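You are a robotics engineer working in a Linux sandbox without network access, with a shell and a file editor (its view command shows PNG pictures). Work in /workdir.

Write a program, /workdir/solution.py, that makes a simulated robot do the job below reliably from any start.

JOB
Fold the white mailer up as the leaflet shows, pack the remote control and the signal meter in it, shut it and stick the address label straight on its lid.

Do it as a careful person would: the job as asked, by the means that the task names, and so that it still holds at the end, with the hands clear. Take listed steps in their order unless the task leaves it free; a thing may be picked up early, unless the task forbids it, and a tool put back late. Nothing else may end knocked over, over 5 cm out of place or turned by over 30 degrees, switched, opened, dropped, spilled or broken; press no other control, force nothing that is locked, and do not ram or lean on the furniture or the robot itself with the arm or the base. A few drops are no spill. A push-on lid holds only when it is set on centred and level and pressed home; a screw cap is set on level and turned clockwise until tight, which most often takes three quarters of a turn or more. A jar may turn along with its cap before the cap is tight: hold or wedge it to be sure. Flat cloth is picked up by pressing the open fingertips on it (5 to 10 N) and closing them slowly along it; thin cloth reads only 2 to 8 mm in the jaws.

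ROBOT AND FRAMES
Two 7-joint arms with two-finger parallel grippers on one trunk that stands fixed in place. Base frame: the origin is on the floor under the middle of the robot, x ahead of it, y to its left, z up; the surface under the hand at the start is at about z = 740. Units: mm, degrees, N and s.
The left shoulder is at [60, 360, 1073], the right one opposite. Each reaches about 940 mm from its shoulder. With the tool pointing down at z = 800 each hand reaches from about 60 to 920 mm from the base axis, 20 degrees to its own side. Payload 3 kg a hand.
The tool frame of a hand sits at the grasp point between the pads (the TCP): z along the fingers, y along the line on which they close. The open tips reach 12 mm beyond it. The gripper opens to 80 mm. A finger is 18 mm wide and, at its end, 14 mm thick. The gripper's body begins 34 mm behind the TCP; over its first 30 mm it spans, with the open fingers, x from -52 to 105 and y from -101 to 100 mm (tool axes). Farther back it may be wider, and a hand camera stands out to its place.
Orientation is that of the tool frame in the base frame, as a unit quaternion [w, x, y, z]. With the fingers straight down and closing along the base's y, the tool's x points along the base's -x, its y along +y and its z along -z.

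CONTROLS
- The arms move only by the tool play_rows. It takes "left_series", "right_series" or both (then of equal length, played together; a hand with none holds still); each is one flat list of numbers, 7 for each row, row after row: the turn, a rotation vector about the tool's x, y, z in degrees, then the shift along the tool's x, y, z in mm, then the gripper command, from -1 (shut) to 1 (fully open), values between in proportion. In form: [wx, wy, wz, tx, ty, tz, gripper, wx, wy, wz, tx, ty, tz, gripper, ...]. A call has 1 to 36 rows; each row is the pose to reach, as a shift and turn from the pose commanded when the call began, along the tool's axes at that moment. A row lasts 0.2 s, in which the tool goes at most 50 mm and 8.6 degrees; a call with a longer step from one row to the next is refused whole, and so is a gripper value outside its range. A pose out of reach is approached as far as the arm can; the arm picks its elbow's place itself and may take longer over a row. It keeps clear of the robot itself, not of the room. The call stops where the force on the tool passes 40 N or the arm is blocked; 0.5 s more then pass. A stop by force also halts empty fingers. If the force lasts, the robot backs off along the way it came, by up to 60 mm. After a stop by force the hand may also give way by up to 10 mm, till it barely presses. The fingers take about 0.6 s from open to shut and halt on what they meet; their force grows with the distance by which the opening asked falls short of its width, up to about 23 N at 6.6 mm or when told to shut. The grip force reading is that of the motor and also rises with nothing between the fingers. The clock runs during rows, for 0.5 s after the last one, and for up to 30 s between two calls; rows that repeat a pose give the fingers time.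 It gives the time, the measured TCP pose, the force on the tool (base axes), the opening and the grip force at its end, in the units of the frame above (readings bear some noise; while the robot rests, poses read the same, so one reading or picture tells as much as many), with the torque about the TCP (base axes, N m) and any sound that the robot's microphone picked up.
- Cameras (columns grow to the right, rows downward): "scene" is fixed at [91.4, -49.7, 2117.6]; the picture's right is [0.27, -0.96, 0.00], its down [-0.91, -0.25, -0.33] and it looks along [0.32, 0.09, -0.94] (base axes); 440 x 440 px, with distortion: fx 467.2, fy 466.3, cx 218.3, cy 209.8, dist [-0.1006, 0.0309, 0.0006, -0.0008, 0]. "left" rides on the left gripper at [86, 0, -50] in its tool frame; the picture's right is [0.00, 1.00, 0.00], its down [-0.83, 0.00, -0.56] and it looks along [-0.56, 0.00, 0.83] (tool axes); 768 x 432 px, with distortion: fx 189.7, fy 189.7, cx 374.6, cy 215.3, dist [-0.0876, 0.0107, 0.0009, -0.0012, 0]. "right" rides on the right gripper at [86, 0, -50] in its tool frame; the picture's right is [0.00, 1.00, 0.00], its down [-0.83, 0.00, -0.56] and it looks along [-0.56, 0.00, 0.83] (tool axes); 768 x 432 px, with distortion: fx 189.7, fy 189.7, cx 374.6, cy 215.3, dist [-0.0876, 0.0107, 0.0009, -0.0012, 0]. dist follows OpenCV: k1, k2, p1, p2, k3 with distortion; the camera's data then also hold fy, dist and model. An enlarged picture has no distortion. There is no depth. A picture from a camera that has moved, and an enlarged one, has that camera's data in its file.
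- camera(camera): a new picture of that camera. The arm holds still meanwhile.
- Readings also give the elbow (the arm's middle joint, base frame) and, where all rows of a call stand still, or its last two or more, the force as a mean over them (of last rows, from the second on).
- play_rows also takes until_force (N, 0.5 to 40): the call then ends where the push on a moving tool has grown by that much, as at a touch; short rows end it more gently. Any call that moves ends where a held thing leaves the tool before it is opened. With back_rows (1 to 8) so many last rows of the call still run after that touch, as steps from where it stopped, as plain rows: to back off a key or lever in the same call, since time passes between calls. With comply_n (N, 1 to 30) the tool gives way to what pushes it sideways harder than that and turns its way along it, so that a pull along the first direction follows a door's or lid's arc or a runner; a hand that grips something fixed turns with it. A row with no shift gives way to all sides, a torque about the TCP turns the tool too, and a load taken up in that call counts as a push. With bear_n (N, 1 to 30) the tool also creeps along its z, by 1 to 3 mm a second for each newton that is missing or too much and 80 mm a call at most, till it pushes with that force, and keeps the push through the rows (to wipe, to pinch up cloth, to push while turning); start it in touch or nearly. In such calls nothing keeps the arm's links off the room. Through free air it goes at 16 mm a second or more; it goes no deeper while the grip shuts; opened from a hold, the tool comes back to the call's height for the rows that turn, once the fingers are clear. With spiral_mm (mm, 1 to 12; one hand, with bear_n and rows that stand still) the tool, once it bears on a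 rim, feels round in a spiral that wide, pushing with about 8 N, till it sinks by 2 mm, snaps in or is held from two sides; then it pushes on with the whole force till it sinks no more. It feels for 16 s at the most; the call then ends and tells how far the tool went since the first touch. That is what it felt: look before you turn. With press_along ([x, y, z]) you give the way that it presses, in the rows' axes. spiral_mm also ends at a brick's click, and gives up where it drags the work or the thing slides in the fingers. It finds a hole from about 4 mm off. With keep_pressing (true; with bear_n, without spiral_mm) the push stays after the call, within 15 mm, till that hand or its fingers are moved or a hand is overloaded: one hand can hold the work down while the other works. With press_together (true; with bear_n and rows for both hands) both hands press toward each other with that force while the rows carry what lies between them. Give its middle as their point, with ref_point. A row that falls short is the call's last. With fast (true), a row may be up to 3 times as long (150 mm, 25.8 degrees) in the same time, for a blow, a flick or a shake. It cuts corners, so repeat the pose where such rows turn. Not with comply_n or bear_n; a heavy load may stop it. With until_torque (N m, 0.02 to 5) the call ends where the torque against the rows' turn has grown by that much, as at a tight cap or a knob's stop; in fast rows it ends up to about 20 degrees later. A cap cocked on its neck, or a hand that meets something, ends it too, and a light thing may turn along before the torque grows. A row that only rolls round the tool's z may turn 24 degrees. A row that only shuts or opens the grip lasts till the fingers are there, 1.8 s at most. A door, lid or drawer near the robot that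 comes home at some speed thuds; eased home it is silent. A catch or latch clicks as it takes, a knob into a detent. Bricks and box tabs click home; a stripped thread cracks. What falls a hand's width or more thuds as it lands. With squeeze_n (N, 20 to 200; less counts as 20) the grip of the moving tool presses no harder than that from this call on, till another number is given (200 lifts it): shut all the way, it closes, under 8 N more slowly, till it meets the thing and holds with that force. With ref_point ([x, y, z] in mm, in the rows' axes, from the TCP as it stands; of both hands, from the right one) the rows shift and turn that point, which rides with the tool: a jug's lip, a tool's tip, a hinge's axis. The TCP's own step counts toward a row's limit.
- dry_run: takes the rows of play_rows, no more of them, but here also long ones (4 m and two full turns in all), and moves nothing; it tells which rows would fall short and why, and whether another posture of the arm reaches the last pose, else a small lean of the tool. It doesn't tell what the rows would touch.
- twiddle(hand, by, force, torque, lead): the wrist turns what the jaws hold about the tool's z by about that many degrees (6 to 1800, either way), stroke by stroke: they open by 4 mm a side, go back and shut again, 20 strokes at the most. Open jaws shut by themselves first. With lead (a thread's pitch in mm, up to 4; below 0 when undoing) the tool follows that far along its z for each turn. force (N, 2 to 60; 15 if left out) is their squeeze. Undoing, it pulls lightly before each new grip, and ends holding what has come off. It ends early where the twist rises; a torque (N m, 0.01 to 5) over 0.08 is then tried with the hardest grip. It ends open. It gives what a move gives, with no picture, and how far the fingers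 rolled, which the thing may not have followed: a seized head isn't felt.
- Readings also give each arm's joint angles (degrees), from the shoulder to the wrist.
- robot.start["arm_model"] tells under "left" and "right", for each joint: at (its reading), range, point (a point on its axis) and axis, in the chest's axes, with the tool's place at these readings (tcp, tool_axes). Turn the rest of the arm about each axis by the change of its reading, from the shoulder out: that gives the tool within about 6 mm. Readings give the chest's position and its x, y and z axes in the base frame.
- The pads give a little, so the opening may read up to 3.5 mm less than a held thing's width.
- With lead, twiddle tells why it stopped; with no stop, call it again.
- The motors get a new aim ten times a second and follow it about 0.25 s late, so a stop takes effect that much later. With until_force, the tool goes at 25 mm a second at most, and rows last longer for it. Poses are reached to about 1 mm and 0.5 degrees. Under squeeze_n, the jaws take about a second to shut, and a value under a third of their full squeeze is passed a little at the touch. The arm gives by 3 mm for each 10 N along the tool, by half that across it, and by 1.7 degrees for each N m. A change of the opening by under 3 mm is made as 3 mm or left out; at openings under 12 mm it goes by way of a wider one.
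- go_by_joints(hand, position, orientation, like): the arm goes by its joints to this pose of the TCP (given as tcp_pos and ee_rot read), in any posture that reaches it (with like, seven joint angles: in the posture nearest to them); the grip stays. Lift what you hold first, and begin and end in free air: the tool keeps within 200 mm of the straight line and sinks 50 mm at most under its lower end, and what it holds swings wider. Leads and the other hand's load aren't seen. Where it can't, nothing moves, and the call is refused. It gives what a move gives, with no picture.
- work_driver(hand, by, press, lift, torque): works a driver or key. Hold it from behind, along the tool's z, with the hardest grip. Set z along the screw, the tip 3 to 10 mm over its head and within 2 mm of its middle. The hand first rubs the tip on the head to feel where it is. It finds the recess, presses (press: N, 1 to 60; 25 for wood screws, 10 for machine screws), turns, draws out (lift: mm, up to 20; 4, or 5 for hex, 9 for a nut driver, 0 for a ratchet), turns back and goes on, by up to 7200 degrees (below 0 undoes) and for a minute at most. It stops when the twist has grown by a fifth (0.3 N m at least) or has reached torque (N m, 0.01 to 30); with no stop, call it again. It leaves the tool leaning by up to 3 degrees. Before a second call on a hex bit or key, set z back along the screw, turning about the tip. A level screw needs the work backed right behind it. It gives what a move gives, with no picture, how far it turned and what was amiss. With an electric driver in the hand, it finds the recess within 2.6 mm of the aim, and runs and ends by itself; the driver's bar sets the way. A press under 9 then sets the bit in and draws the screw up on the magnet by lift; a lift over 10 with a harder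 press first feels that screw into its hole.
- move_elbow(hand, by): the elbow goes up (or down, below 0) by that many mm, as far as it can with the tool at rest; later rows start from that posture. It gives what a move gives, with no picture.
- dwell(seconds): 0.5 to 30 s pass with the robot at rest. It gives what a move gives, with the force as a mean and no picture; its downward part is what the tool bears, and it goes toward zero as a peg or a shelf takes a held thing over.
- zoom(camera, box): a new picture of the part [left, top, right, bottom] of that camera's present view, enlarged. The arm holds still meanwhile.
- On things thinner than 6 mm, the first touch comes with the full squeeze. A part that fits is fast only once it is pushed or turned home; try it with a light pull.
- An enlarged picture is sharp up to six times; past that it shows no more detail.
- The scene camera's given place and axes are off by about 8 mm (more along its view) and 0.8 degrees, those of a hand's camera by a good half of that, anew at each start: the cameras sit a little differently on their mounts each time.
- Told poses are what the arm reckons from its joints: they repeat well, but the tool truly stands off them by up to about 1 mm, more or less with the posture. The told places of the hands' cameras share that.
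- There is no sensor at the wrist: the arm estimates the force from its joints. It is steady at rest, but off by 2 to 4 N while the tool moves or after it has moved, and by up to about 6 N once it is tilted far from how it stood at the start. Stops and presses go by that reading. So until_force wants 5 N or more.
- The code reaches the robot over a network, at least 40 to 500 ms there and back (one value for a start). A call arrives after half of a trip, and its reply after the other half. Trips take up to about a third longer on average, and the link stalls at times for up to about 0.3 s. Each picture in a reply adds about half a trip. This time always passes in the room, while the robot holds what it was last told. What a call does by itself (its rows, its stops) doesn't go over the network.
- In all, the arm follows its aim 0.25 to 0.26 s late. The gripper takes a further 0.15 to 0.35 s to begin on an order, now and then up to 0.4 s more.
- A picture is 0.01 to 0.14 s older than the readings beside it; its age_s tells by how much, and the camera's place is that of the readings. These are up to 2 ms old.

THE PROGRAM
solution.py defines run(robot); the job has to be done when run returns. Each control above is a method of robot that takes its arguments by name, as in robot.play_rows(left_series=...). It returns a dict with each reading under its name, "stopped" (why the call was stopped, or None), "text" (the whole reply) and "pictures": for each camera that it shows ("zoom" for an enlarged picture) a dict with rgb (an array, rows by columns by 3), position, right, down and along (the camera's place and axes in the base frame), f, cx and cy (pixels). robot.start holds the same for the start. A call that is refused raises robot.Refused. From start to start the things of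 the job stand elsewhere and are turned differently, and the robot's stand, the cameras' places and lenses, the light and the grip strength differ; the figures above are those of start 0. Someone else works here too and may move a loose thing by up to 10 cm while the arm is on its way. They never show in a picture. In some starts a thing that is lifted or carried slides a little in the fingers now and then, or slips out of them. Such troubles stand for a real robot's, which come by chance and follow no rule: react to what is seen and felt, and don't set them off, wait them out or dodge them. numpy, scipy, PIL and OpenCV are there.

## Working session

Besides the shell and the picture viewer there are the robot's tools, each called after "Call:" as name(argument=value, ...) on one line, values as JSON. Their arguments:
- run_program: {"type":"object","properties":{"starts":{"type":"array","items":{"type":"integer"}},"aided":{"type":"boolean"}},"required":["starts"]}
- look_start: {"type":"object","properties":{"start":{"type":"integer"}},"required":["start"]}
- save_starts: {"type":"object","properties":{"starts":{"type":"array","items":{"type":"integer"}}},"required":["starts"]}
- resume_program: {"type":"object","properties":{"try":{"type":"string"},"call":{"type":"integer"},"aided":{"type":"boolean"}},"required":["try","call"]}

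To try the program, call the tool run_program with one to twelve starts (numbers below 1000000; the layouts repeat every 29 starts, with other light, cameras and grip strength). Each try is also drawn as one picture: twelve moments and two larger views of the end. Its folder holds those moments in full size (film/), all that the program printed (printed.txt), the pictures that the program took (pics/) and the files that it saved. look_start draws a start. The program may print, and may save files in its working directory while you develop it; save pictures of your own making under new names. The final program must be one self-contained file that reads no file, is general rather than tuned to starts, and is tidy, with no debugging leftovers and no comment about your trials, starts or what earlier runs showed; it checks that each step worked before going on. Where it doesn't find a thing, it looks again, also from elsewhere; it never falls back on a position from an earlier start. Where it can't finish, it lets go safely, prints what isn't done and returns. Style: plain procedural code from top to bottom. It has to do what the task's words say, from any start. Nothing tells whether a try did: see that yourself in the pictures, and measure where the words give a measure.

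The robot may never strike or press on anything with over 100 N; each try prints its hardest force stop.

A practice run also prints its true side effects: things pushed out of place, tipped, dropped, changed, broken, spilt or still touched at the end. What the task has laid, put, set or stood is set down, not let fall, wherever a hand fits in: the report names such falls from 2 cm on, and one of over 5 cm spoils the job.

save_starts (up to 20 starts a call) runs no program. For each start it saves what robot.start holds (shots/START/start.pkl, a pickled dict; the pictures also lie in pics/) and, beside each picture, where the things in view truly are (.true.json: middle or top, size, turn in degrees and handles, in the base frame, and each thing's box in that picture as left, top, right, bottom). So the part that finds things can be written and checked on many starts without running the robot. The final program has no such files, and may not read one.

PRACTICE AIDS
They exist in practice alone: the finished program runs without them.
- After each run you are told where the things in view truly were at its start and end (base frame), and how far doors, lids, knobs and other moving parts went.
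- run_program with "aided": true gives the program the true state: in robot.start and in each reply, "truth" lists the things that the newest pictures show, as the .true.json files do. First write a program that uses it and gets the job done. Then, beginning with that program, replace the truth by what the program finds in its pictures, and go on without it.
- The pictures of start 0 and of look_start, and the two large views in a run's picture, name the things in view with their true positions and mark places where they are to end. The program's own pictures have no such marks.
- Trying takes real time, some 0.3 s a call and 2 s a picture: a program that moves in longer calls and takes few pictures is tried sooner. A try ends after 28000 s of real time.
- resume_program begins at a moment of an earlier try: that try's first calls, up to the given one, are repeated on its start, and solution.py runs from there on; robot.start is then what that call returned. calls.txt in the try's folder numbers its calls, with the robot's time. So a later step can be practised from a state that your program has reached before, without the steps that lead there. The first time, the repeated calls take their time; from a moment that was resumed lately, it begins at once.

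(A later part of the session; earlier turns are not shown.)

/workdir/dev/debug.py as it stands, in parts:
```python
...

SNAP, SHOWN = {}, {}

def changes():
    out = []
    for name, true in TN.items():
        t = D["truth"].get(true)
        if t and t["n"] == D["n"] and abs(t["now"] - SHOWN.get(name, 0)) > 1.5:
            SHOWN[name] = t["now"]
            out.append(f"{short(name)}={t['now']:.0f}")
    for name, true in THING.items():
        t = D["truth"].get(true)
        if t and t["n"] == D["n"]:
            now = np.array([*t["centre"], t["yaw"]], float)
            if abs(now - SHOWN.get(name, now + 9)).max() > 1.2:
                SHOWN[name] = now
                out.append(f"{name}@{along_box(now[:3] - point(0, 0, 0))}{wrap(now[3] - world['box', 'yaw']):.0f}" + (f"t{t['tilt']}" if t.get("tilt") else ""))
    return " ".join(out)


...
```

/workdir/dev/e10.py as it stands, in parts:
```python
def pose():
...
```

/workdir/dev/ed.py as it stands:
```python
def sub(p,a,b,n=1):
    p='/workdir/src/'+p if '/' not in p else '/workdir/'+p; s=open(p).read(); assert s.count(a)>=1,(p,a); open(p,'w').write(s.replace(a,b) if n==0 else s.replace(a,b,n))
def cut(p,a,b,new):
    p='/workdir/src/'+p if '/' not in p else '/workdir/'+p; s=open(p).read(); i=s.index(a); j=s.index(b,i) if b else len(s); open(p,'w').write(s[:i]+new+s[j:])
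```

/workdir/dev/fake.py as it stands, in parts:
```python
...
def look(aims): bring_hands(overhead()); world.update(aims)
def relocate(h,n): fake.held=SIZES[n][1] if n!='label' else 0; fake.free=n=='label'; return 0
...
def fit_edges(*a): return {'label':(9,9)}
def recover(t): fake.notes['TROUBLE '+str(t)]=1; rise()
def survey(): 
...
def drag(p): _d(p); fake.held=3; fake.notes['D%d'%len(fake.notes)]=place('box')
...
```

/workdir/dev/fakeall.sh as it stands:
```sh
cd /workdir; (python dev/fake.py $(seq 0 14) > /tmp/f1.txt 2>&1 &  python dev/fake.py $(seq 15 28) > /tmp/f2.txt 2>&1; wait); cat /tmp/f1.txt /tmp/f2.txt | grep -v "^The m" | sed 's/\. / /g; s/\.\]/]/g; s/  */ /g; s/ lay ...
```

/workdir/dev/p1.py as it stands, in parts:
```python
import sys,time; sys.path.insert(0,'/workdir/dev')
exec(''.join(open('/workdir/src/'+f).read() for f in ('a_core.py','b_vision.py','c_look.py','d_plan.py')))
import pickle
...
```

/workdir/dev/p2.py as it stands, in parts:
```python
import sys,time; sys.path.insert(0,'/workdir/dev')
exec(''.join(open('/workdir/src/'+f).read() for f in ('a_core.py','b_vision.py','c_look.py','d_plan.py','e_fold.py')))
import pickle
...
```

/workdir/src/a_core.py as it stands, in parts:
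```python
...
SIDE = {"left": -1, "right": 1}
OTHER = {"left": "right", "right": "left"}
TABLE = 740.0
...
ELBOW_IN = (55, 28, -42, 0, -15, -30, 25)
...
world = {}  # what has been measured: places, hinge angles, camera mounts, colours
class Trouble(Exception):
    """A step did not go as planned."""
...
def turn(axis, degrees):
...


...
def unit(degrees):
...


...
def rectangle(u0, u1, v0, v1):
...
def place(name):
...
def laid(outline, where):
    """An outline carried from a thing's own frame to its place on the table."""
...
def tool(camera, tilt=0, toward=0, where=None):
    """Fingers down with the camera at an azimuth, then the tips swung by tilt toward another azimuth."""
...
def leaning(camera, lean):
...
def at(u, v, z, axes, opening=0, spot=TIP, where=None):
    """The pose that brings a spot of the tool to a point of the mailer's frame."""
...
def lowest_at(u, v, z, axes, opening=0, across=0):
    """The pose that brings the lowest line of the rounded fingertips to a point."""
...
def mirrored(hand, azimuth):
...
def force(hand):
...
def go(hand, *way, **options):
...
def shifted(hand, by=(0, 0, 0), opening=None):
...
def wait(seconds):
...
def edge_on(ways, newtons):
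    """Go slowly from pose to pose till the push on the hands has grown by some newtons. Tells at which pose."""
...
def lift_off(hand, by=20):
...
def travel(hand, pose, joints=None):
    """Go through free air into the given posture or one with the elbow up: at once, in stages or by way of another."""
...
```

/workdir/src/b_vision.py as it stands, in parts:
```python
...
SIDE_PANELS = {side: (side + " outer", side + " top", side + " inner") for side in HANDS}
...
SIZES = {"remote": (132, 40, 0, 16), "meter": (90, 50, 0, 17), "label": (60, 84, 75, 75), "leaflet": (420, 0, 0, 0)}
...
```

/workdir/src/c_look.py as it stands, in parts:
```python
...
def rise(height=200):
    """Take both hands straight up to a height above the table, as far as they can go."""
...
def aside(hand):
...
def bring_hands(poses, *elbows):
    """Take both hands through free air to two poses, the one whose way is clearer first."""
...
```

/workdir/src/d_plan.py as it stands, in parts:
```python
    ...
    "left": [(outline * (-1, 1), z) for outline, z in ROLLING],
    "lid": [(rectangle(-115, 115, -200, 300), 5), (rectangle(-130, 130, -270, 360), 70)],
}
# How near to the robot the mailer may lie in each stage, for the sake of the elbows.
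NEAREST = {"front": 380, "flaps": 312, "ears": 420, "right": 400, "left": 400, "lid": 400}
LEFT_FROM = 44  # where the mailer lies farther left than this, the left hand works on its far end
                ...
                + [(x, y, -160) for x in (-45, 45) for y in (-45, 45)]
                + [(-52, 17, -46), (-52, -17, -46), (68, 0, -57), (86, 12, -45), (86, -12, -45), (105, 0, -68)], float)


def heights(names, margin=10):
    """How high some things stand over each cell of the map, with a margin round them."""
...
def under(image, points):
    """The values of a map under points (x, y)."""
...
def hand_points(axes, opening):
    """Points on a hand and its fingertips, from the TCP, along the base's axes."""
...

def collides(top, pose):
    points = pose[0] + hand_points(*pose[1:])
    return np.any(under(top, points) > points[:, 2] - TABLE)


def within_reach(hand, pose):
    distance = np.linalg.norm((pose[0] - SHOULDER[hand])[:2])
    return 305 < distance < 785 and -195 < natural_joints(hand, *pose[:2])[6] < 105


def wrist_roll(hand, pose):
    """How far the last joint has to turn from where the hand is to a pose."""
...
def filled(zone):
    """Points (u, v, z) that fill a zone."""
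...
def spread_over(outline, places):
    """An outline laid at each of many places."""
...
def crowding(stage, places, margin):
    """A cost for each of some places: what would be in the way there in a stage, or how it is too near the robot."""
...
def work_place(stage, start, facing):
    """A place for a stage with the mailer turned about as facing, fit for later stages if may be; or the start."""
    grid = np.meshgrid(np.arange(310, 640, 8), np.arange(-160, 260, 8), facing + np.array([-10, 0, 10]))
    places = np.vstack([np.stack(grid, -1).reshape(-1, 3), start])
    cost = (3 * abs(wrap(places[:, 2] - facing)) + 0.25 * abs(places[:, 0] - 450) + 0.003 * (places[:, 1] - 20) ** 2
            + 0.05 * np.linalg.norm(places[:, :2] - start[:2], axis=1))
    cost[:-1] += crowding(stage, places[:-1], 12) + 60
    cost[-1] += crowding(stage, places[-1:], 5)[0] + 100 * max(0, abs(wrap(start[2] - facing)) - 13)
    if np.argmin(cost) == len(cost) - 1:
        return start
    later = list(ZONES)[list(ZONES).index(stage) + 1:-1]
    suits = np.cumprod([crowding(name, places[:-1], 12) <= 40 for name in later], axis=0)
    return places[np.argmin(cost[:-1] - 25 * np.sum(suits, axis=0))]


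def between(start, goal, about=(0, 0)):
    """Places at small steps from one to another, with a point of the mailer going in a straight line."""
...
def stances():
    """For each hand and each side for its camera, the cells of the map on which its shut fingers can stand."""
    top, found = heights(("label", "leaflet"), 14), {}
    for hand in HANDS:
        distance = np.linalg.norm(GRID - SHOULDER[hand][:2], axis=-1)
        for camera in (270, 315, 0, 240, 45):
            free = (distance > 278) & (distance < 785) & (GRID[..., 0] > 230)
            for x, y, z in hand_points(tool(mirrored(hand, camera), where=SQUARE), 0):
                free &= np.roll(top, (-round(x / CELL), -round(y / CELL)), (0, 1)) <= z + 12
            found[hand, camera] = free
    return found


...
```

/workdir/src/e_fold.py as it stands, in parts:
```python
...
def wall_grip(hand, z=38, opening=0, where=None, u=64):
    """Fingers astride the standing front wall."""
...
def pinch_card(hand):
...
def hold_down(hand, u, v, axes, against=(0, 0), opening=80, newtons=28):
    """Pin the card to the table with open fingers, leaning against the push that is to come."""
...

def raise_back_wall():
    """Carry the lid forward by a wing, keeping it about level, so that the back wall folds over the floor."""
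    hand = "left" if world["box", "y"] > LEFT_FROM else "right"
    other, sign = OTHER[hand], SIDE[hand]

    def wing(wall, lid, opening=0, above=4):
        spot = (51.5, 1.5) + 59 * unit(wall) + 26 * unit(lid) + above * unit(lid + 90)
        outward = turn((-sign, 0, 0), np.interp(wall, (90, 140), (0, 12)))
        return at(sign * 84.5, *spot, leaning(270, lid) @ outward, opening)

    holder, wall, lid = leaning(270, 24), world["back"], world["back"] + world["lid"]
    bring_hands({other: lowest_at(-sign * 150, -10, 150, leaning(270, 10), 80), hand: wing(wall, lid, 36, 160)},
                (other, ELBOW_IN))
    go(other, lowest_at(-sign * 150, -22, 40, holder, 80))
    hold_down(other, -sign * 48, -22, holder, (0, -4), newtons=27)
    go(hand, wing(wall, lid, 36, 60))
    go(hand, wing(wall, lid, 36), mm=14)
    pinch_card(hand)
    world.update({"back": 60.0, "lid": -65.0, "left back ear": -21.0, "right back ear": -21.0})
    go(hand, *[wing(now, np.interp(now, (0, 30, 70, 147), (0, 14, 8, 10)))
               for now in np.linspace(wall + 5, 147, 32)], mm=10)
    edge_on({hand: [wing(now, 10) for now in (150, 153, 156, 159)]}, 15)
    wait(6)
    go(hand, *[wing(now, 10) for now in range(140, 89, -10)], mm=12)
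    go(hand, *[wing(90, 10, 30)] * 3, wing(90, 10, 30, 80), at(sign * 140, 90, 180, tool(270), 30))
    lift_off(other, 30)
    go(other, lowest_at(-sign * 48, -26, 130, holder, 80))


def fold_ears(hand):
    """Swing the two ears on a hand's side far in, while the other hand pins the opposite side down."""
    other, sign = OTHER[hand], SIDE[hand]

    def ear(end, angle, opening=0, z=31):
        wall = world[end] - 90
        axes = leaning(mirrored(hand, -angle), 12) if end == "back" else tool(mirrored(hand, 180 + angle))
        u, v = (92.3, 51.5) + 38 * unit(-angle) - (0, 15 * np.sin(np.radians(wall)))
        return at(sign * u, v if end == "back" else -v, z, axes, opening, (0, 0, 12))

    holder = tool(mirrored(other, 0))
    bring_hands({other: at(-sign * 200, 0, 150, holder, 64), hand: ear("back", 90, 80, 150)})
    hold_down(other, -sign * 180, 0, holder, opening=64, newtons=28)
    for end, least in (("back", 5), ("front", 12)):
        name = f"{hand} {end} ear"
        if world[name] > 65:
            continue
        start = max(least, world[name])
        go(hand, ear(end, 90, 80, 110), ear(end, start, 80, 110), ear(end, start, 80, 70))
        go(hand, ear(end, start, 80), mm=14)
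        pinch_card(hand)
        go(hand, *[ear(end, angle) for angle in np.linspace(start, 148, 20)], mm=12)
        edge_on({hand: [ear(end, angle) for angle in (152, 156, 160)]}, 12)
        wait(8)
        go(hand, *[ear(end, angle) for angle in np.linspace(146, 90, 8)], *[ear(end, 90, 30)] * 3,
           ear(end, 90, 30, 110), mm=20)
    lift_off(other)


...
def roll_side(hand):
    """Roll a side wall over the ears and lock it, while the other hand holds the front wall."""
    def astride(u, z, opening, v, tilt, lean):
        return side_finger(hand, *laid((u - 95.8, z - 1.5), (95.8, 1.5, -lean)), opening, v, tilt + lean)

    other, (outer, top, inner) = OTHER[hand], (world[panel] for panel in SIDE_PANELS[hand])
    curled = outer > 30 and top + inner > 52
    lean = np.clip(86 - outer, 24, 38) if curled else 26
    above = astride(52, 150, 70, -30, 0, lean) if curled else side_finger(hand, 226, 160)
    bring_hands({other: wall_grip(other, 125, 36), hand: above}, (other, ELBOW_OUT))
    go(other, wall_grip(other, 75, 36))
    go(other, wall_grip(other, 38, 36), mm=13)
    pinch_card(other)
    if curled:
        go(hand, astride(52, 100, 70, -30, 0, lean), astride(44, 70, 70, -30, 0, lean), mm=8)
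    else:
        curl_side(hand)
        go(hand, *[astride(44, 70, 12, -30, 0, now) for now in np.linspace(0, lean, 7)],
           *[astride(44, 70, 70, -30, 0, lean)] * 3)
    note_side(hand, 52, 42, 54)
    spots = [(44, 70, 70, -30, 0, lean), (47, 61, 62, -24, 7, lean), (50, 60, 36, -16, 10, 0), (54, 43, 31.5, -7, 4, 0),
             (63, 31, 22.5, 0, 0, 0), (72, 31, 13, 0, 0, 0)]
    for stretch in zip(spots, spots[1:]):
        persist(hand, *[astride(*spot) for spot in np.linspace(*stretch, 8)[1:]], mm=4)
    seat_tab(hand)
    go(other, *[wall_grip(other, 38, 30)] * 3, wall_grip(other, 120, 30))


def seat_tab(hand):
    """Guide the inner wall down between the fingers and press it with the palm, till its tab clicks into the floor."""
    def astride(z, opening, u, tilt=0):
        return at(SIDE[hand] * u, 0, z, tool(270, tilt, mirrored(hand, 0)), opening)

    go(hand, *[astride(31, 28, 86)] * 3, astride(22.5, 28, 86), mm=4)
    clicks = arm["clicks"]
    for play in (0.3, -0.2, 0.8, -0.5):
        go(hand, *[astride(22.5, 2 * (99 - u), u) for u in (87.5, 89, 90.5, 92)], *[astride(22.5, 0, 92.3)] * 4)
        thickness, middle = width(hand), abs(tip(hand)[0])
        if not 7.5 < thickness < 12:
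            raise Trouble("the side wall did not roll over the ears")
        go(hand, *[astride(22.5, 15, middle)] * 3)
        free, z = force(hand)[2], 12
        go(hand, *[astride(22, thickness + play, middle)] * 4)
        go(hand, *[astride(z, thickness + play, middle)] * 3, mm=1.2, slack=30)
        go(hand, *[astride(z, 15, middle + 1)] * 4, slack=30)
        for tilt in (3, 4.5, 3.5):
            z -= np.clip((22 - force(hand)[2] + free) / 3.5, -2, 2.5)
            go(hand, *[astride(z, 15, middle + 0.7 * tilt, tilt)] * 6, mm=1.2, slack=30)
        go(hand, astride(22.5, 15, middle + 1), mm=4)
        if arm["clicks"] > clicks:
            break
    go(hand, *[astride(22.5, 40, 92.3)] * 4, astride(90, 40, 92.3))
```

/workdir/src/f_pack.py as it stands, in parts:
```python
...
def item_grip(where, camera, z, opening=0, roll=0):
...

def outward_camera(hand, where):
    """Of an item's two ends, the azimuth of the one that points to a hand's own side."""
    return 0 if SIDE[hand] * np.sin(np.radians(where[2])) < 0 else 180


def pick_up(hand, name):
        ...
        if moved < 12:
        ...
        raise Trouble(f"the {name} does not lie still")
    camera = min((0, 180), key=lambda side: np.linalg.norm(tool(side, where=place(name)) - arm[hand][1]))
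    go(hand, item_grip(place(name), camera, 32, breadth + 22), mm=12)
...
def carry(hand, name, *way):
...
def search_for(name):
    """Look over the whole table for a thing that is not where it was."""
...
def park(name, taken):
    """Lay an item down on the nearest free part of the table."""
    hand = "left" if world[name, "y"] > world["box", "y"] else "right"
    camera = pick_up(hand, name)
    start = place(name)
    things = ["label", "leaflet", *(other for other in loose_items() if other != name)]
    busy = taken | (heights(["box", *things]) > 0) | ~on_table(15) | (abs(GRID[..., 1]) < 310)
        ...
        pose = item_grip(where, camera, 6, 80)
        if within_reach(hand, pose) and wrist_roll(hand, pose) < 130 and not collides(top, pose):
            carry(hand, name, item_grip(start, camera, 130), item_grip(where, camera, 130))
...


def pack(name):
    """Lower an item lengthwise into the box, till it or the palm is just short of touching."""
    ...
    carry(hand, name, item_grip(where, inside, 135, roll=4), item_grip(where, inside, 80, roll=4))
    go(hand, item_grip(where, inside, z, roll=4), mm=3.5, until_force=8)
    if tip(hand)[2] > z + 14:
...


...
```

View /tmp/a.png

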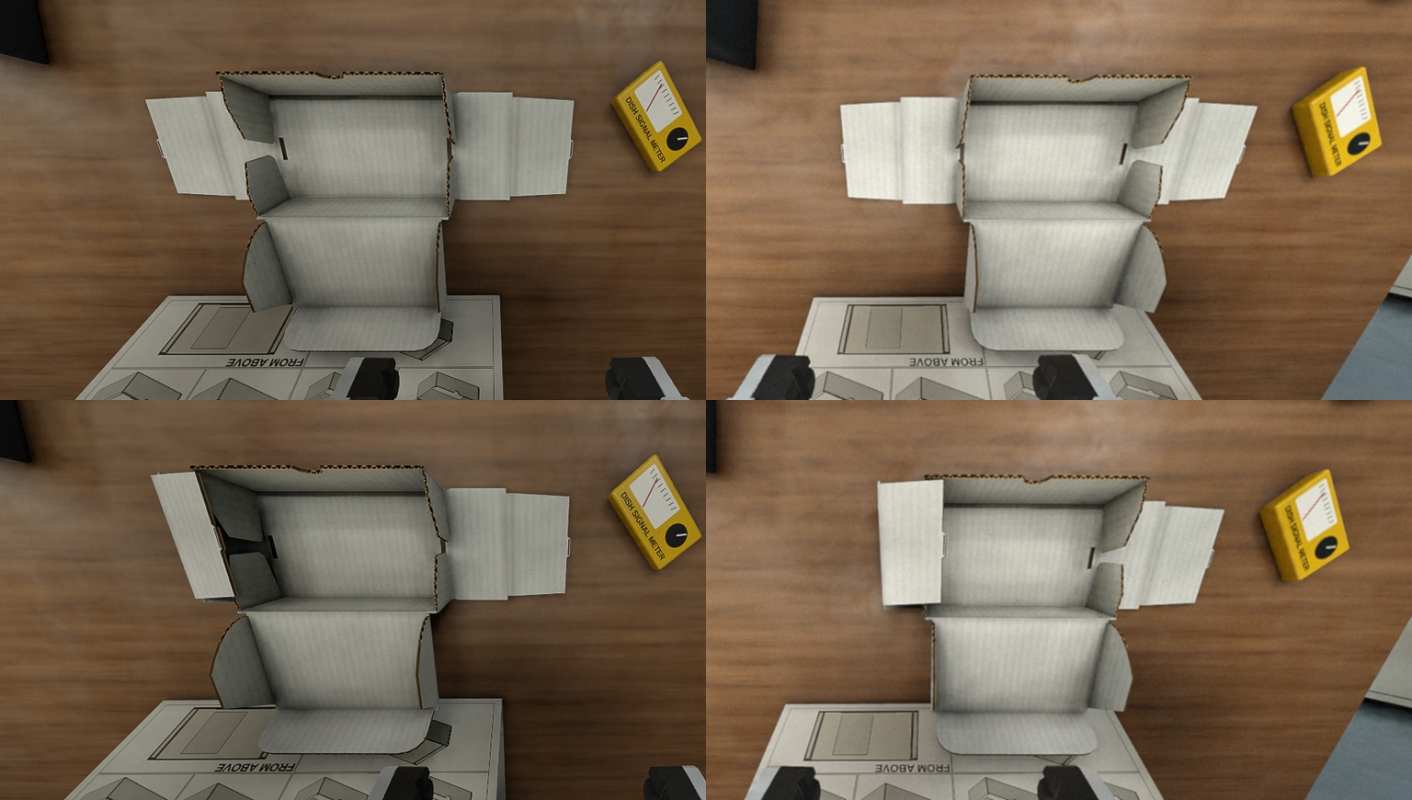

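```bash
cd /workdir; cp -r src /tmp/src_104; cat > /tmp/e.py <<'EOF'
exec(open('/workdir/dev/ed.py').read())
# wing grip at module level
cut('e_fold.py','def raise_back_wall():','def fold_ears(hand):','''def wing_grip(hand, wall, lid, opening=0, above=4):
    """Fingers astride the wing on a hand's side, with the back wall and the lid at these angles to the table."""
    spot = (51.5, 1.5) + 59 * unit(wall) + 26 * unit(lid) + above * unit(lid + 90)
    outward = turn((-SIDE[hand], 0, 0), np.interp(wall, (90, 140), (0, 12)))
    return at(SIDE[hand] * 84.5, *spot, leaning(270, lid) @ outward, opening)


def raise_back_wall():
    """Carry the lid forward by a wing, keeping it about level, so that the back wall folds over the floor."""
    hand = "left" if world["box", "y"] > LEFT_FROM else "right"
    other, sign = OTHER[hand], SIDE[hand]
    holder, wall, lid = leaning(270, 24), world["back"], world["back"] + world["lid"]
    bring_hands({other: lowest_at(-sign * 150, -10, 150, leaning(270, 10), 80),
                 hand: wing_grip(hand, wall, lid, 36, 160)}, (other, ELBOW_IN))
    go(other, lowest_at(-sign * 150, -22, 40, holder, 80))
    hold_down(other, -sign * 48, -22, holder, (0, -4), newtons=27)
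    go(hand, wing_grip(hand, wall, lid, 36, 60))
    go(hand, wing_grip(hand, wall, lid, 36), mm=14)
    pinch_card(hand)
    world.update({"back": 60.0, "lid": -65.0, "left back ear": -21.0, "right back ear": -21.0})
    go(hand, *[wing_grip(hand, now, np.interp(now, (0, 30, 70, 147), (0, 14, 8, 10)))
               for now in np.linspace(wall + 5, 147, 32)], mm=10)
    edge_on({hand: [wing_grip(hand, now, 10) for now in (150, 153, 156, 159)]}, 15)
    wait(6)
    go(hand, *[wing_grip(hand, now, 10) for now in range(140, 89, -10)], mm=12)
    go(hand, *[wing_grip(hand, 90, 10, 30)] * 3, wing_grip(hand, 90, 10, 30, 80), at(sign * 140, 90, 180, tool(270), 30))
    lift_off(other, 30)
    go(other, lowest_at(-sign * 48, -26, 130, holder, 80))


''')
sub('e_fold.py','''    go(other, *[wall_grip(other, 38, 30)] * 3, wall_grip(other, 120, 30))

''','''    go(other, *[shifted(other, opening=30)] * 3, shifted(other, (0, 0, 82), 30))


def hold_back_wall(hand):
    """Leave the front wall and draw the sagging back wall upright by a wing, so that its ears stand level."""
    lid = world["back"] + world["lid"]
    go(hand, *[wall_grip(hand, 38, 30)] * 3, wall_grip(hand, 120, 30), wall_grip(hand, 140, 30, u=130),
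       at(SIDE[hand] * 140, 86, 140, tool(270), 36), wing_grip(hand, 81, lid, 36, 70))
    go(hand, wing_grip(hand, 81, lid, 36, 14), mm=12)
    pinch_card(hand)
    go(hand, wing_grip(hand, 89, lid, 0, 14), mm=2)

''')
sub('e_fold.py','''    for play in (0.3, -0.2, 0.8, -0.5):
''','''    for attempt, play in enumerate((0.3, 0.3, -0.2, 0.8)):
''')
sub('e_fold.py','''            raise Trouble("the side wall did not roll over the ears")
''','''            raise Trouble("the side wall did not roll over the ears")
        if attempt == 1 and "back" not in world["fast"]:
            hold_back_wall(OTHER[hand])
''')
# hand model
sub('d_plan.py','''(86, -12, -45), (105, 0, -68)], float)''','''(86, -12, -45),
                   (105, 15, -58), (105, -15, -58)], float)''')
sub('d_plan.py','heights(("label", "leaflet"), 14), {}','heights(("label", "leaflet"), 18), {}')
cut('d_plan.py','def collides(top, pose):','def within_reach','''def intrusion(top, pose):
    """How deep a hand would be in the things on a map of heights; 0 where it is clear of them."""
    points = pose[0] + hand_points(*pose[1:])
    return max(0, np.max(under(top, points) + TABLE - points[:, 2]))


''')
sub('g_label.py','collides(top, pose)','intrusion(top, pose)')
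sub('f_pack.py','not collides(top, pose)','not intrusion(top, pose)')
sub('d_plan.py','''    "lid": [(rect''','''    "packing": [(rectangle(-125, 125, -160, 190), 5)],
    "lid": [(rect''')
sub('d_plan.py','"left": 400, "lid": 400}','"left": 400, "packing": 390, "lid": 400}')
sub('d_plan.py','index(stage) + 1:-1]','index(stage) + 1:-2]')
cut('f_pack.py','def outward_camera','    camera = min((0, 180), key=lambda side: np.linalg','''def hindrance(name, camera, things):
    """How deep a hand that takes an item would be in some other things."""
    return intrusion(heights(things), item_grip(place(name), camera, 6, SIZES[name][1] + 24))


def camera_side(hand, name):
    """The azimuth of the end of an item at which a hand's camera has more room, on the hand's own side if may be."""
    sides = (0, 180) if SIDE[hand] * unit(world[name, "yaw"])[1] < 0 else (180, 0)
    return min(sides, key=lambda camera: hindrance(name, camera, ("box", "label", "leaflet")))


def sight_item(name):
    """Bring the nearer hand over an item and see where that lies now. Gives the hand."""
    hand = "left" if world[name, "y"] > world["box", "y"] else "right"
    bring_hands({hand: item_grip(place(name), camera_side(hand, name), 200, 80), OTHER[hand]: aside(OTHER[hand])})
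    if relocate(hand, name) == np.inf:
        search_for(name)
    return hand


def pick_up(hand, name):
    """Take an item from the table by its long sides. Gives the side of it on which the camera is."""
    breadth = SIZES[name][1]
    for _ in range(4):
        camera = camera_side(hand, name)
        if hindrance(name, camera, ("box",)):
            raise Trouble(f"the {name} lies too near the mailer")
        if wrist_roll(hand, item_grip(place(name), camera, 75)) > 60:
            rise()
            travel(hand, item_grip(place(name), camera, 200, 80))
        go(hand, item_grip(place(name), camera, 75, 80), mm=25)
        moved = relocate(hand, name)
        if moved < 12:
            break
        if moved == np.inf:
            search_for(name)
    else:
        raise Trouble(f"the {name} does not lie still")
''')
sub('f_pack.py','''    hand = "left" if world[name, "y"] > world["box", "y"] else "right"
    camera = pick_up(hand, name)
    start = place(name)
''','''    hand = sight_item(name)
    camera, start = pick_up(hand, name), place(name)
''')
cut('f_pack.py','def pack(name):','    go(hand, item_grip(where, inside, z, roll=4)','''def draw_away(name):
    """Drag the box from an item that lies too near it for a hand."""
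    start = place("box")
    places = start + [(x, y, 0) for x in range(-100, 101, 20) for y in range(-160, 161, 20)]
    spots = spread_over(filled([(rectangle(-96, 96, -55, 180), 0)]), places)
    gaps = np.linalg.norm(spots - place(name)[:2], axis=-1).min(axis=1)
    cost = np.linalg.norm(places - start, axis=1) + 5 * np.maximum(0, 120 - gaps) + crowding("packing", places, 12)
    drag(between(start, places[np.argmin(cost)]))
    look({})


def pack(name):
    """Lower an item lengthwise into the box, till it or the palm is just short of touching."""
    hand = sight_item(name)
    if hindrance(name, camera_side(hand, name), ("box",)):
        draw_away(name)
        hand = sight_item(name)
    camera, where = pick_up(hand, name), place("box")
    inside, beside = mirrored(hand, 0), (*laid((SIDE[hand] * 190, 0), where), where[2])
    z = 31 if world["packed"] else 19.5
    carry(hand, name, item_grip(place(name), camera, 135))
    if wrist_roll(hand, item_grip(beside, inside, 135)) > 120:
        travel(hand, item_grip(beside, inside, 150))
    carry(hand, name, item_grip(beside, inside, 120))
    carry(hand, name, item_grip(where, inside, 120, roll=4), item_grip(where, inside, 80, roll=4))
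''')
sub('dev/fake.py',"def recover(t)","def recover(t)")
EOF
python /tmp/e.py; grep -n "collides\|outward_camera" src/*.py dev/fake.py dev/debug.py
cat > /tmp/x.py <<'EOF'
def experiment():
    seat_tab("right")
    go("left", *[shifted("left", opening=30)] * 3, shifted("left", (0, 0, 82), 30))
    look(dict.fromkeys(SIDE_PANELS["right"], 90))
EOF
python mk.py joints=1 resume=104_start71:7 call=412 exp=/tmp/x.py; (bash dev/fakeall.sh > /tmp/fa.txt 2>&1 &)
```

```text
104_start71 call 412
```

Call:
resume_program(try="104_start71", call=412, aided=true)

```text
start 71: the program ran to its end; ended at 927 s after 50 calls; force stops 2, the hardest at 52 N; side effects: none; picture: runs/105_start71/film.png
truly, at the start (base frame, mm): white mailer middle [557.0, 57.0, 741.0], turned 117.0 degrees; remote control middle [345.0, 275.0, 748.0], turned -38.0 degrees; white mailer inside top [553.0, 56.0, 743.0], turned 117.0 degrees; signal meter middle [477.0, 367.0, 748.0], turned 39.0 degrees; address label middle [378.0, -200.0, 815.0], turned -105.0 degrees; white mailer right inner wall middle [471.0, 227.0, 741.0], turned to -0.0 degrees (shut 90.0, open 0.0); white mailer lid middle [413.0, -15.0, 741.0], turned to -0.0 degrees (shut 90.0, open 0.0); white mailer right wall top middle [485.0, 199.0, 741.0], turned to -0.0 degrees (shut 90.0, open 0.0); white mailer tuck flap middle [346.0, -49.0, 741.0], turned to -0.0 degrees (shut 90.0, open 0.0); label feeder middle [417.0, -210.0, 777.0], turned -105.0 degrees; white mailer left lid wing middle [461.0, -110.0, 741.0], turned to 0.0 degrees (shut 90.0, open 0.0); white mailer right front ear middle [576.0, 196.0, 741.0], turned to -0.0 degrees (shut 90.0, open 0.0); white mailer back wall middle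 [484.0, 21.0, 741.0], turned to -0.0 degrees (shut 90.0, open 0.0); white mailer right outer wall middle [500.0, 169.0, 741.0], turned to -0.0 degrees (shut 90.0, open 0.0); white mailer right lid wing middle [366.0, 79.0, 741.0], turned to 0.0 degrees (shut 90.0, open 0.0); white mailer left back ear middle [538.0, -81.0, 741.0], turned to 0.0 degrees (shut 90.0, open 0.0)
truly, at the end (base frame, mm): white mailer middle [556.0, 135.0, 741.0], turned -90.0 degrees; remote control middle [362.0, 440.0, 748.0], turned 6.0 degrees; white mailer inside top [560.0, 135.0, 743.0], turned -90.0 degrees; signal meter middle [538.0, 439.0, 748.0], turned 39.0 degrees; address label middle [378.0, -200.0, 815.0], turned -105.0 degrees; white mailer right lid wing middle [666.0, 51.0, 821.0], turned to 90.3 degrees (shut 90.0, open 0.0); white mailer left lid wing middle [666.0, 220.0, 821.0], turned to 89.7 degrees (shut 90.0, open 0.0); white mailer tuck flap middle [727.0, 135.0, 823.0], turned to 65.2 degrees (shut 90.0, open 0.0); white mailer lid middle [666.0, 135.0, 800.0], turned to -82.3 degrees (shut 90.0, open 0.0); white mailer right inner wall middle [556.0, 31.0, 803.0], turned to 71.5 degrees (shut 90.0, open 0.0); leaflet middle [832.0, 71.0, 873.0], turned -90.0 degrees; white mailer right wall top middle [556.0, 3.0, 792.0], turned to 39.3 degrees (shut 90.0, open 0.0); white mailer right back ear middle [589.0, 41.0, 772.0], turned to 86.6 degrees (shut 90.0, open 0.0); white mailer back wall middle [612.0, 135.0, 771.0], turned to 82.0 degrees (shut 90.0, open 0.0); white mailer left back ear middle [589.0, 228.0, 772.0], turned to 88.1 degrees (shut 90.0, open 0.0); white mailer right outer wall middle [556.0, 21.0, 765.0], turned to 52.0 degrees (shut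 90.0, open 0.0)
truly, parts that move: white mailer right inner wall turns from 90 (shut) to 0 (open) degrees: -0 at the start, -0 to 122 on the way, 71.5 at the end; white mailer lid turns from 90 (shut) to 0 (open) degrees: -0 at the start, -140 to -0 on the way, -82.3 at the end; white mailer right wall top turns from 90 (shut) to 0 (open) degrees: -0 at the start, -0.4 to 69.3 on the way, 39.3 at the end; white mailer tuck flap turns from 90 (shut) to 0 (open) degrees: -0 at the start, -0 to 112.5 on the way, 65.2 at the end; white mailer left lid wing turns from 90 (shut) to 0 (open) degrees: 0 at the start, 0 to 152.1 on the way, 89.7 at the end; white mailer right front ear turns from 90 (shut) to 0 (open) degrees: -0 at the start, -32.7 to 143.7 on the way, 85.5 at the end; white mailer back wall turns from 90 (shut) to 0 (open) degrees: -0 at the start, -0 to 150.8 on the way, 82 at the end; white mailer right outer wall turns from 90 (shut) to 0 (open) degrees: -0 at the start, -0.5 to 90.5 on the way, 52 at the end
step 0 calls 462 t 926.7
```

```bash
cd /workdir; dev/L 105_start71 . END 200 | head -32; cat /tmp/fa.txt
```

```text
[413] seat_tab:1394 | r [86 -0.1 22.3] F[-0.7 0.7 2.8] w27.8 q[43 43 -4 102 5 35 36] front=90 back=77 lfe=86 lbe=88 rfe=89 rbe=89 ro=89 rt=57 ri=101 box@[0.5 -1.4 2]0 remote@[-303.7 -204.7 8]96 meter@
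[414] seat_tab:1397 | r [92.6 0.3 22.3] F[1.2 -0.6 0.1] w8.9 q[43 42 -4 104 5 34 35] ri=121
[415] seat_tab:1403 | r [91.9 -0.1 22.6] F[-2.1 -0.4 3.2] w15.1 q[43 42 -4 104 5 34 35] rt=51
[416] seat_tab:1405 | r [92.4 0.1 22.4] F[0.7 0 2.3] w10.6 q[43 42 -4 104 5 34 35] rt=55
[417] seat_tab:1406 | r [92.1 0.8 19.4] F[4.8 -3 14.8] w10.1 q[43 43 -4 104 5 33 35] back=79 rt=56
[418] seat_tab:1407 | r [91.9 1 19.3] F[4 -3 13.4] w15.4 q[43 43 -4 104 5 33 35] ri=117
[419] seat_tab:1410 | r [93.9 1.2 18.6] F[5.1 -3.5 18.3] w15.4 q[45 43 -6 102 3 36 38] rbe=91 rt=63 ri=114
[420] seat_tab:1410 | r [94.5 1.4 18.3] F[4.7 -6.1 21.9] w15.4 q[45 44 -7 101 3 37 38] back=80 rt=66 ri=112
[421] seat_tab:1410 | r [93.4 1.5 18.1] F[3.9 -4.6 23.7] w15.4 q[45 44 -6 102 3 36 38] rt=69 ri=109
[422] seat_tab:1411 | r [93.1 -0.6 22.5] F[-0.5 -1 0.7] w15.4 q[43 42 -4 104 5 34 36] rt=63 ri=111
[423] seat_tab:1397 | r [92.6 -0.1 22.6] F[4.1 0 3.5] w8.9 q[43 42 -4 104 5 34 36] rt=60 ri=120
[424] hold_back_wall:1382 | l [-84.5 93.4 126.9] F[0.5 2 -2.1] w36.0 q[-18 33 34 107 -22 52 27] lid=-81 lw=89 rw=90
[425] hold_back_wall:1384 | l [-84.2 88 71.1] F[1 0.4 -2] w36.0 q[-16 38 31 108 -25 46 29] tuck=65
[426] pinch_card:1109 | l [-84.9 87.8 70.9] F[-0.6 1 -1.9] w2.9 q[-16 38 31 108 -25 46 28] 
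[427] hold_back_wall:1386 | l [-86.5 82.2 72.8] F[-2.4 7.5 -4.8] w2.9 q[-16 37 31 110 -25 45 29] box@[-0.5 -6.4 2]1t1
[428] seat_tab:1403 | r [91.8 -0.2 22.9] F[-0.1 -0.5 3.6] w15.1 q[43 42 -4 104 5 34 36] back=84 lid=-84 rt=58 ri=114 box@[1.5 -6.4 2]1
[429] seat_tab:1405 | r [92.5 -0.4 21.7] F[3.9 -1.5 2.3] w9.1 q[43 42 -4 104 5 34 36] rt=60 ri=119 box@[-0.5 -6.4 2]0
[430] seat_tab:1406 | r [92.4 0.7 18.4] F[3.4 -3.2 14.4] w9.4 q[43 43 -4 103 5 34 36] back=86 lid=-86 rt=66 ri=113
[431] seat_tab:1407 | r [92.1 0.9 18] F[1 -2.2 14.7] w15.4 q[43 43 -4 103 5 34 36] rt=69 ri=106
[432] seat_tab:1410 | r [92.5 1.1 18.1] F[2.3 -3.3 18.1] w15.8 q[44 43 -6 102 4 36 37] 
[433] seat_tab:1410 | r [93 1.3 18.2] F[1.5 -4.2 22.4] w16.1 q[45 44 -7 101 3 37 38] 
[434] seat_tab:1410 | r [92.6 1.4 18.2] F[2.8 -4 23.9] w15.6 q[45 44 -6 102 3 36 38] 
[435] seat_tab:1411 | r [93.4 -0.3 22.8] F[-1.2 -0.3 2.4] w15.6 q[42 42 -4 104 5 34 35] back=84 lid=-84 lw=91 rt=66 ri=109 box@[2.5 -7.4 4]0t1
[436] seat_tab:1397 | r [92.4 -0.3 22] F[1.7 -2 3.3] w8.9 q[42 42 -4 104 5 34 35] rt=60 ri=119 box@[-0.5 -7.4 2]0
[437] seat_tab:1403 | r [92 -0.2 22.2] F[-1.3 -1.3 3.1] w14.9 q[42 42 -4 104 5 34 35] rt=59 ri=114 box@[1.5 -7.4 2]0
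[438] seat_tab:1405 | r [92.4 -0.4 21.9] F[2.5 -2.1 2.4] w9.1 q[42 42 -4 104 5 34 35] rt=61 ri=119 box@[-0.5 -7.4 2]0
[439] seat_tab:1406 | r [92.4 0.9 18.4] F[4.8 -4.3 13.9] w9.4 q[43 43 -4 103 5 34 36] rt=66 ri=114
[440] seat_tab:1407 | r [92 1 18] F[2.4 -2.3 13.2] w15.4 q[43 43 -4 103 5 34 36] rt=69 ri=107
[441] seat_tab:1410 | r [92.5 1.3 18.1] F[5.4 -3.4 17] w15.6 q[44 43 -6 102 3 36 38] 
[442] seat_tab:1410 | r [92.8 1.7 18.3] F[4.2 -3.4 21.3] w16.1 q[45 44 -7 101 3 37 38] back=85
[443] seat_tab:1410 | r [92.3 1.8 18.3] F[4.1 -3.9 23.3] w15.6 q[45 44 -6 102 3 36 38] 
[444] seat_tab:1411 | r [92.8 -0.2 22.2] F[-2 -1.2 1.3] w15.6 q[43 42 -4 103 5 35 36] back=83 rt=65 ri=109 box@[2.5 -8.4 3]0t1
11 t=966 [470 184 -100] [470 80 -100] ROLLl=[ 470 80 -100] right (36, 0, -1)=2 [518 168 0] right (45, 0, 1)=2 press_label:arms=6
```

```bash
cd /workdir; dev/L 104_start7 "step 7" "step 8" 300 | sed 's/ q\[[^]]*\]//g' | grep -v "feel_table\|edge_on" | cut -c1-130 ; cat /tmp/st.py
```

```text
[307] #### step 7 rolling a side wall
[311] roll_side:1357 | l [-64.3 -53.6 74.8] F[0.1 0.4 0.5] w35.6 
[312] roll_side:1358 | l [-63.8 -53.4 37] F[-0.4 -0.8 0] w35.6 
[313] pinch_card:1106 | l [-64 -53.3 37.3] F[-0.3 -0.7 0.2] w2.9 front=90 box@[-0 -1.2 2]-0
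[318] pry_up:1196 | r [231.8 -30 1.5] F[0.4 0.6 -0.1] w0.0 
[322] pry_up:1198 | r [209.8 -29.4 45.7] F[8.4 -0.9 4.1] w0.0 rt=18 ri=31
[323] pry_up:1201 | r [236.2 -29.9 2.8] F[0.8 -0.3 1.5] w0.0 rt=3 ri=10 box@[-0 -1.2 2]-0
[324] curl_side:1335 | r [179.5 -30 81.3] F[1.1 -0.3 -0.6] w11.5 ro=31 rt=20 ri=32
[325] curl_side:1338 | r [70.1 -29.9 83.3] F[1 -0.2 5.4] w11.9 rfe=90 rbe=90 ro=90 rt=25
[326] curl_side:1344 | r [62.7 -30.4 70.3] F[0.4 -0.3 1.8] w11.9 rt=62 ri=23
[327] roll_side:1364 | r [122.2 -30.3 65.3] F[0.8 0.3 2.1] w69.5 rfe=87 rbe=88 ro=64 rt=60
[328] persist:176 | r [114.6 -24.5 53.1] F[-0.4 -1.1 2.2] w61.9 rt=72 ri=27
[329] persist:176 | r [80.6 -16.6 55.1] F[0.7 -0.8 1.5] w36.0 rfe=89 rbe=91 ro=88 rt=75
[330] persist:176 | r [82.6 -7.1 41.6] F[-0.4 -1.5 3.9] w31.7 rbe=89 rt=78 ri=56
[331] persist:176 | r [86.7 -0.4 32] F[1 -3 3.6] w22.7 rt=75 ri=82
[332] persist:176 | r [91.4 -0.7 31] F[-0.1 -1.5 -1.4] w11.9 STOP row 7 (right hand): the held thing left the tool; the comma rt=6
[333] seat_tab:1380 | r [86 -0.3 23.2] F[0.4 0.1 1.7] w28.4 ri=89
[334] seat_tab:1383 | r [92.4 0.4 22.3] F[0.8 -0 0.5] w9.4 ri=111
[335] seat_tab:1387 | r [92.1 0.3 22.3] F[-0.9 -0.6 0.3] w15.5 rt=67 ri=107
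[336] seat_tab:1389 | r [92.2 0.4 22.2] F[1.4 0.3 0.1] w10.1 ri=111
[337] seat_tab:1390 | r [91.8 0.7 17.9] F[4 -1.5 16.1] w10.4 back=81 rt=69 ri=110
[338] seat_tab:1391 | r [91.7 0.8 17.9] F[1.1 -3 16] w15.1 ro=90
[339] seat_tab:1394 | r [93.6 1.1 18] F[3 -4 21.3] w15.1 rbe=90
[340] seat_tab:1394 | r [94.3 1.3 18.1] F[2.6 -4.5 21.3] w15.8 
[341] seat_tab:1394 | r [93.8 1.5 18.1] F[2.1 -4.4 19.8] w15.1 
[342] seat_tab:1395 | r [93.3 0.3 22.6] F[0.8 0.2 0.5] w15.1 
[343] seat_tab:1383 | r [92.3 0.2 22.4] F[1 -1 0.2] w9.4 ri=111
[344] seat_tab:1387 | r [92.1 0.1 22.5] F[-0.3 -2.2 -0.1] w15.5 ri=106
[345] seat_tab:1389 | r [92.2 0.2 22.4] F[0.8 -0.1 -0.1] w9.7 ri=110
[346] seat_tab:1390 | r [91.7 0.6 17.6] F[3.3 -2.5 13.3] w10.1 rt=72 ri=106
[347] seat_tab:1391 | r [91.8 0.7 17.2] F[-0.6 -1.6 13.2] w15.1 rt=77 ri=102
[348] seat_tab:1394 | r [93 1 16.5] F[2.7 -2.8 17.5] w15.1 click back=83 rt=84 ri=95
[349] seat_tab:1394 | r [93.7 1.1 16.1] F[2.1 -4.7 20.2] w15.1 rt=89 ri=90
[350] seat_tab:1394 | r [93.1 1.1 15.8] F[3.6 -3 18.5] w15.1 rt=91 ri=88
[351] seat_tab:1395 | r [92.9 -0.2 22.8] F[0.7 -0.2 0.4] w15.1 back=88
[352] seat_tab:1398 | r [92.4 -0 90.1] F[1.7 0.3 0.8] w40.3 
[353] roll_side:1372 | l [-63.7 -53.6 119.9] F[-0.3 -1.5 0.7] w29.9 
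[360] == fit_box cpu 1.2 [432.5 48 -87.7] share 0.94 box err uv[0 0.5] yaw 0.3 (age 0) front=93 back=88/88 lid=-81/-81 tuck=70/66 
[360] #### step 8 rolling a side wall
import re,glob,sys
for d in sorted(glob.glob('/workdir/runs/%s_start*'%sys.argv[1])):
    L=open(d+'/log.txt').read()
    for k in (7,8):
        m=re.search(r'step %d .*?(step %d|END cpu)'%(k,k+1),L,re.S)
        if not m: continue
        out=[]
        for l in m.group(0).split('\n'):
            if 'seat_tab' in l and 'TROUBLE' not in l:
                n=[float(x) for x in re.findall(r'-?\d+\.\d*',l.split('|')[1])[:6]]
                if n[2]<20.5: out.append('%.1f/%.0f%s'%(n[2],n[5],'*' if 'click' in l else ''))
                elif out and out[-1]!='|': out.append('|')
        t=re.findall(r' [lr]t=(\d+)(?= |$)',m.group(0),re.M)
        print(d[-7:],k,' '.join(out),t[-1:] )
```

```bash
cd /workdir; cat > /tmp/e.py <<'EOF'
exec(open('/workdir/dev/ed.py').read())
sub('e_fold.py','''        if attempt == 1 and "back" not in world["fast"]:
            hold_back_wall(OTHER[hand])
''','')
sub('e_fold.py','''    for attempt, play in enumerate((0.3, 0.3, -0.2, 0.8)):
''','''    for play in (0.3, -0.2, 0.8, -0.5):
''')
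cut('e_fold.py','def hold_back_wall','def seat_tab','')
sub('e_fold.py','''        go(hand, *[astride(z, thickness + play, middle)] * 3, mm=1.2, slack=30)
''','''        go(hand, *[astride(z, thickness + play, middle)] * 3, mm=1.2, slack=30)
        z -= np.clip((24 - force(hand)[2] + free) / 3.5, 0, 3)
        go(hand, *[astride(z, thickness + play, middle)] * 5, mm=1.2, slack=30)
''')
EOF
python /tmp/e.py; sed -i 's/SHOWN.get(name, 0)) > 1.5:/SHOWN.get(name, 0)) > FINE:/; s/{short(name)}={t\[.now.\]:.0f}")/{short(name)}={t["now"]:.{int(FINE<1)}f}")/; s/^SNAP, SHOWN = {}, {}/SNAP, SHOWN, FINE = {}, {}, 1.5/' dev/debug.py; grep -n FINE dev/debug.py; echo 'FINE=0.4' >> /tmp/x.py
python mk.py joints=0 resume=104_start71:7 call=412 exp=/tmp/x.py
```

```text
83:SNAP, SHOWN, FINE = {}, {}, 1.5
90:        if t and t["n"] == D["n"] and abs(t["now"] - SHOWN.get(name, 0)) > FINE:
92:            out.append(f"{short(name)}={t["now"]:.{int(FINE<1)}f}")
104_start71 call 412
```

Call:
resume_program(try="104_start71", call=412, aided=true)

```text
start 71: the program ran to its end; ended at 905 s after 40 calls; force stops 0; side effects: none; picture: runs/106_start71/film.png
truly, at the start (base frame, mm): white mailer middle [557.0, 57.0, 741.0], turned 117.0 degrees; remote control middle [345.0, 275.0, 748.0], turned -38.0 degrees; white mailer inside top [553.0, 56.0, 743.0], turned 117.0 degrees; signal meter middle [477.0, 367.0, 748.0], turned 39.0 degrees; address label middle [378.0, -200.0, 815.0], turned -105.0 degrees; white mailer right inner wall middle [471.0, 227.0, 741.0], turned to -0.0 degrees (shut 90.0, open 0.0); white mailer lid middle [413.0, -15.0, 741.0], turned to -0.0 degrees (shut 90.0, open 0.0); white mailer right wall top middle [485.0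, 199.0, 741.0], turned to -0.0 degrees (shut 90.0, open 0.0); white mailer tuck flap middle [346.0, -49.0, 741.0], turned to -0.0 degrees (shut 90.0, open 0.0); label feeder middle [417.0, -210.0, 777.0], turned -105.0 degrees; white mailer left lid wing middle [461.0, -110.0, 741.0], turned to 0.0 degrees (shut 90.0, open 0.0); white mailer right front ear middle [576.0, 196.0, 741.0], turned to -0.0 degrees (shut 90.0, open 0.0); white mailer back wall middle [484.0, 21.0, 741.0], turned to -0.0 degrees (shut 90.0, open 0.0); white mailer right outer wall middle [500.0, 169.0, 741.0], turned to -0.0 degrees (shut 90.0, open 0.0); white mailer right lid wing middle [366.0, 79.0, 741.0], turned to 0.0 degrees (shut 90.0, open 0.0); white mailer left back ear middle [538.0, -81.0, 741.0], turned to 0.0 degrees (shut 90.0, open 0.0)
truly, at the end (base frame, mm): white mailer middle [564.0, 135.0, 741.0], turned -90.0 degrees; remote control middle [362.0, 440.0, 748.0], turned 6.0 degrees; white mailer inside top [568.0, 135.0, 743.0], turned -90.0 degrees; signal meter middle [538.0, 439.0, 748.0], turned 39.0 degrees; address label middle [378.0, -200.0, 815.0], turned -105.0 degrees; white mailer right lid wing middle [664.0, 50.0, 828.0], turned to 90.3 degrees (shut 90.0, open 0.0); white mailer tuck flap middle [724.0, 134.0, 838.0], turned to 65.2 degrees (shut 90.0, open 0.0); white mailer left lid wing middle [664.0, 219.0, 828.0], turned to 88.9 degrees (shut 90.0, open 0.0); white mailer lid middle [667.0, 135.0, 807.0], turned to -81.2 degrees (shut 90.0, open 0.0); white mailer right wall top middle [563.0, 42.0, 801.0], turned to 90.0 degrees (shut 90.0, open 0.0); leaflet middle [832.0, 71.0, 873.0], turned -90.0 degrees; white mailer right back ear middle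 [593.0, 42.0, 770.0], turned to 89.4 degrees (shut 90.0, open 0.0); white mailer right inner wall middle [563.0, 46.0, 772.0], turned to 89.3 degrees (shut 90.0, open 0.0); white mailer back wall middle [616.0, 135.0, 771.0], turned to 88.3 degrees (shut 90.0, open 0.0); white mailer right outer wall middle [563.0, 39.0, 771.0], turned to 89.5 degrees (shut 90.0, open 0.0); white mailer left back ear middle [594.0, 228.0, 770.0], turned to 88.1 degrees (shut 90.0, open 0.0)
truly, parts that move: white mailer right inner wall turns from 90 (shut) to 0 (open) degrees: -0 at the start, -0 to 121.9 on the way, 89.3 at the end; white mailer lid turns from 90 (shut) to 0 (open) degrees: -0 at the start, -81.2 to -0 on the way, -81.2 at the end; white mailer right wall top turns from 90 (shut) to 0 (open) degrees: -0 at the start, -0 to 90.6 on the way, 90 at the end; white mailer tuck flap turns from 90 (shut) to 0 (open) degrees: -0 at the start, -0 to 65.2 on the way, 65.2 at the end; white mailer left lid wing turns from 90 (shut) to 0 (open) degrees: 0 at the start, 0 to 88.9 on the way, 88.9 at the end; white mailer right front ear turns from 90 (shut) to 0 (open) degrees: -0 at the start, -0 to 91 on the way, 89.4 at the end; white mailer back wall turns from 90 (shut) to 0 (open) degrees: -0 at the start, -0 to 88.3 on the way, 88.3 at the end; white mailer right outer wall turns from 90 (shut) to 0 (open) degrees: -0 at the start, -0 to 90.5 on the way, 89.5 at the end
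step 0 calls 452 t 904.1
```

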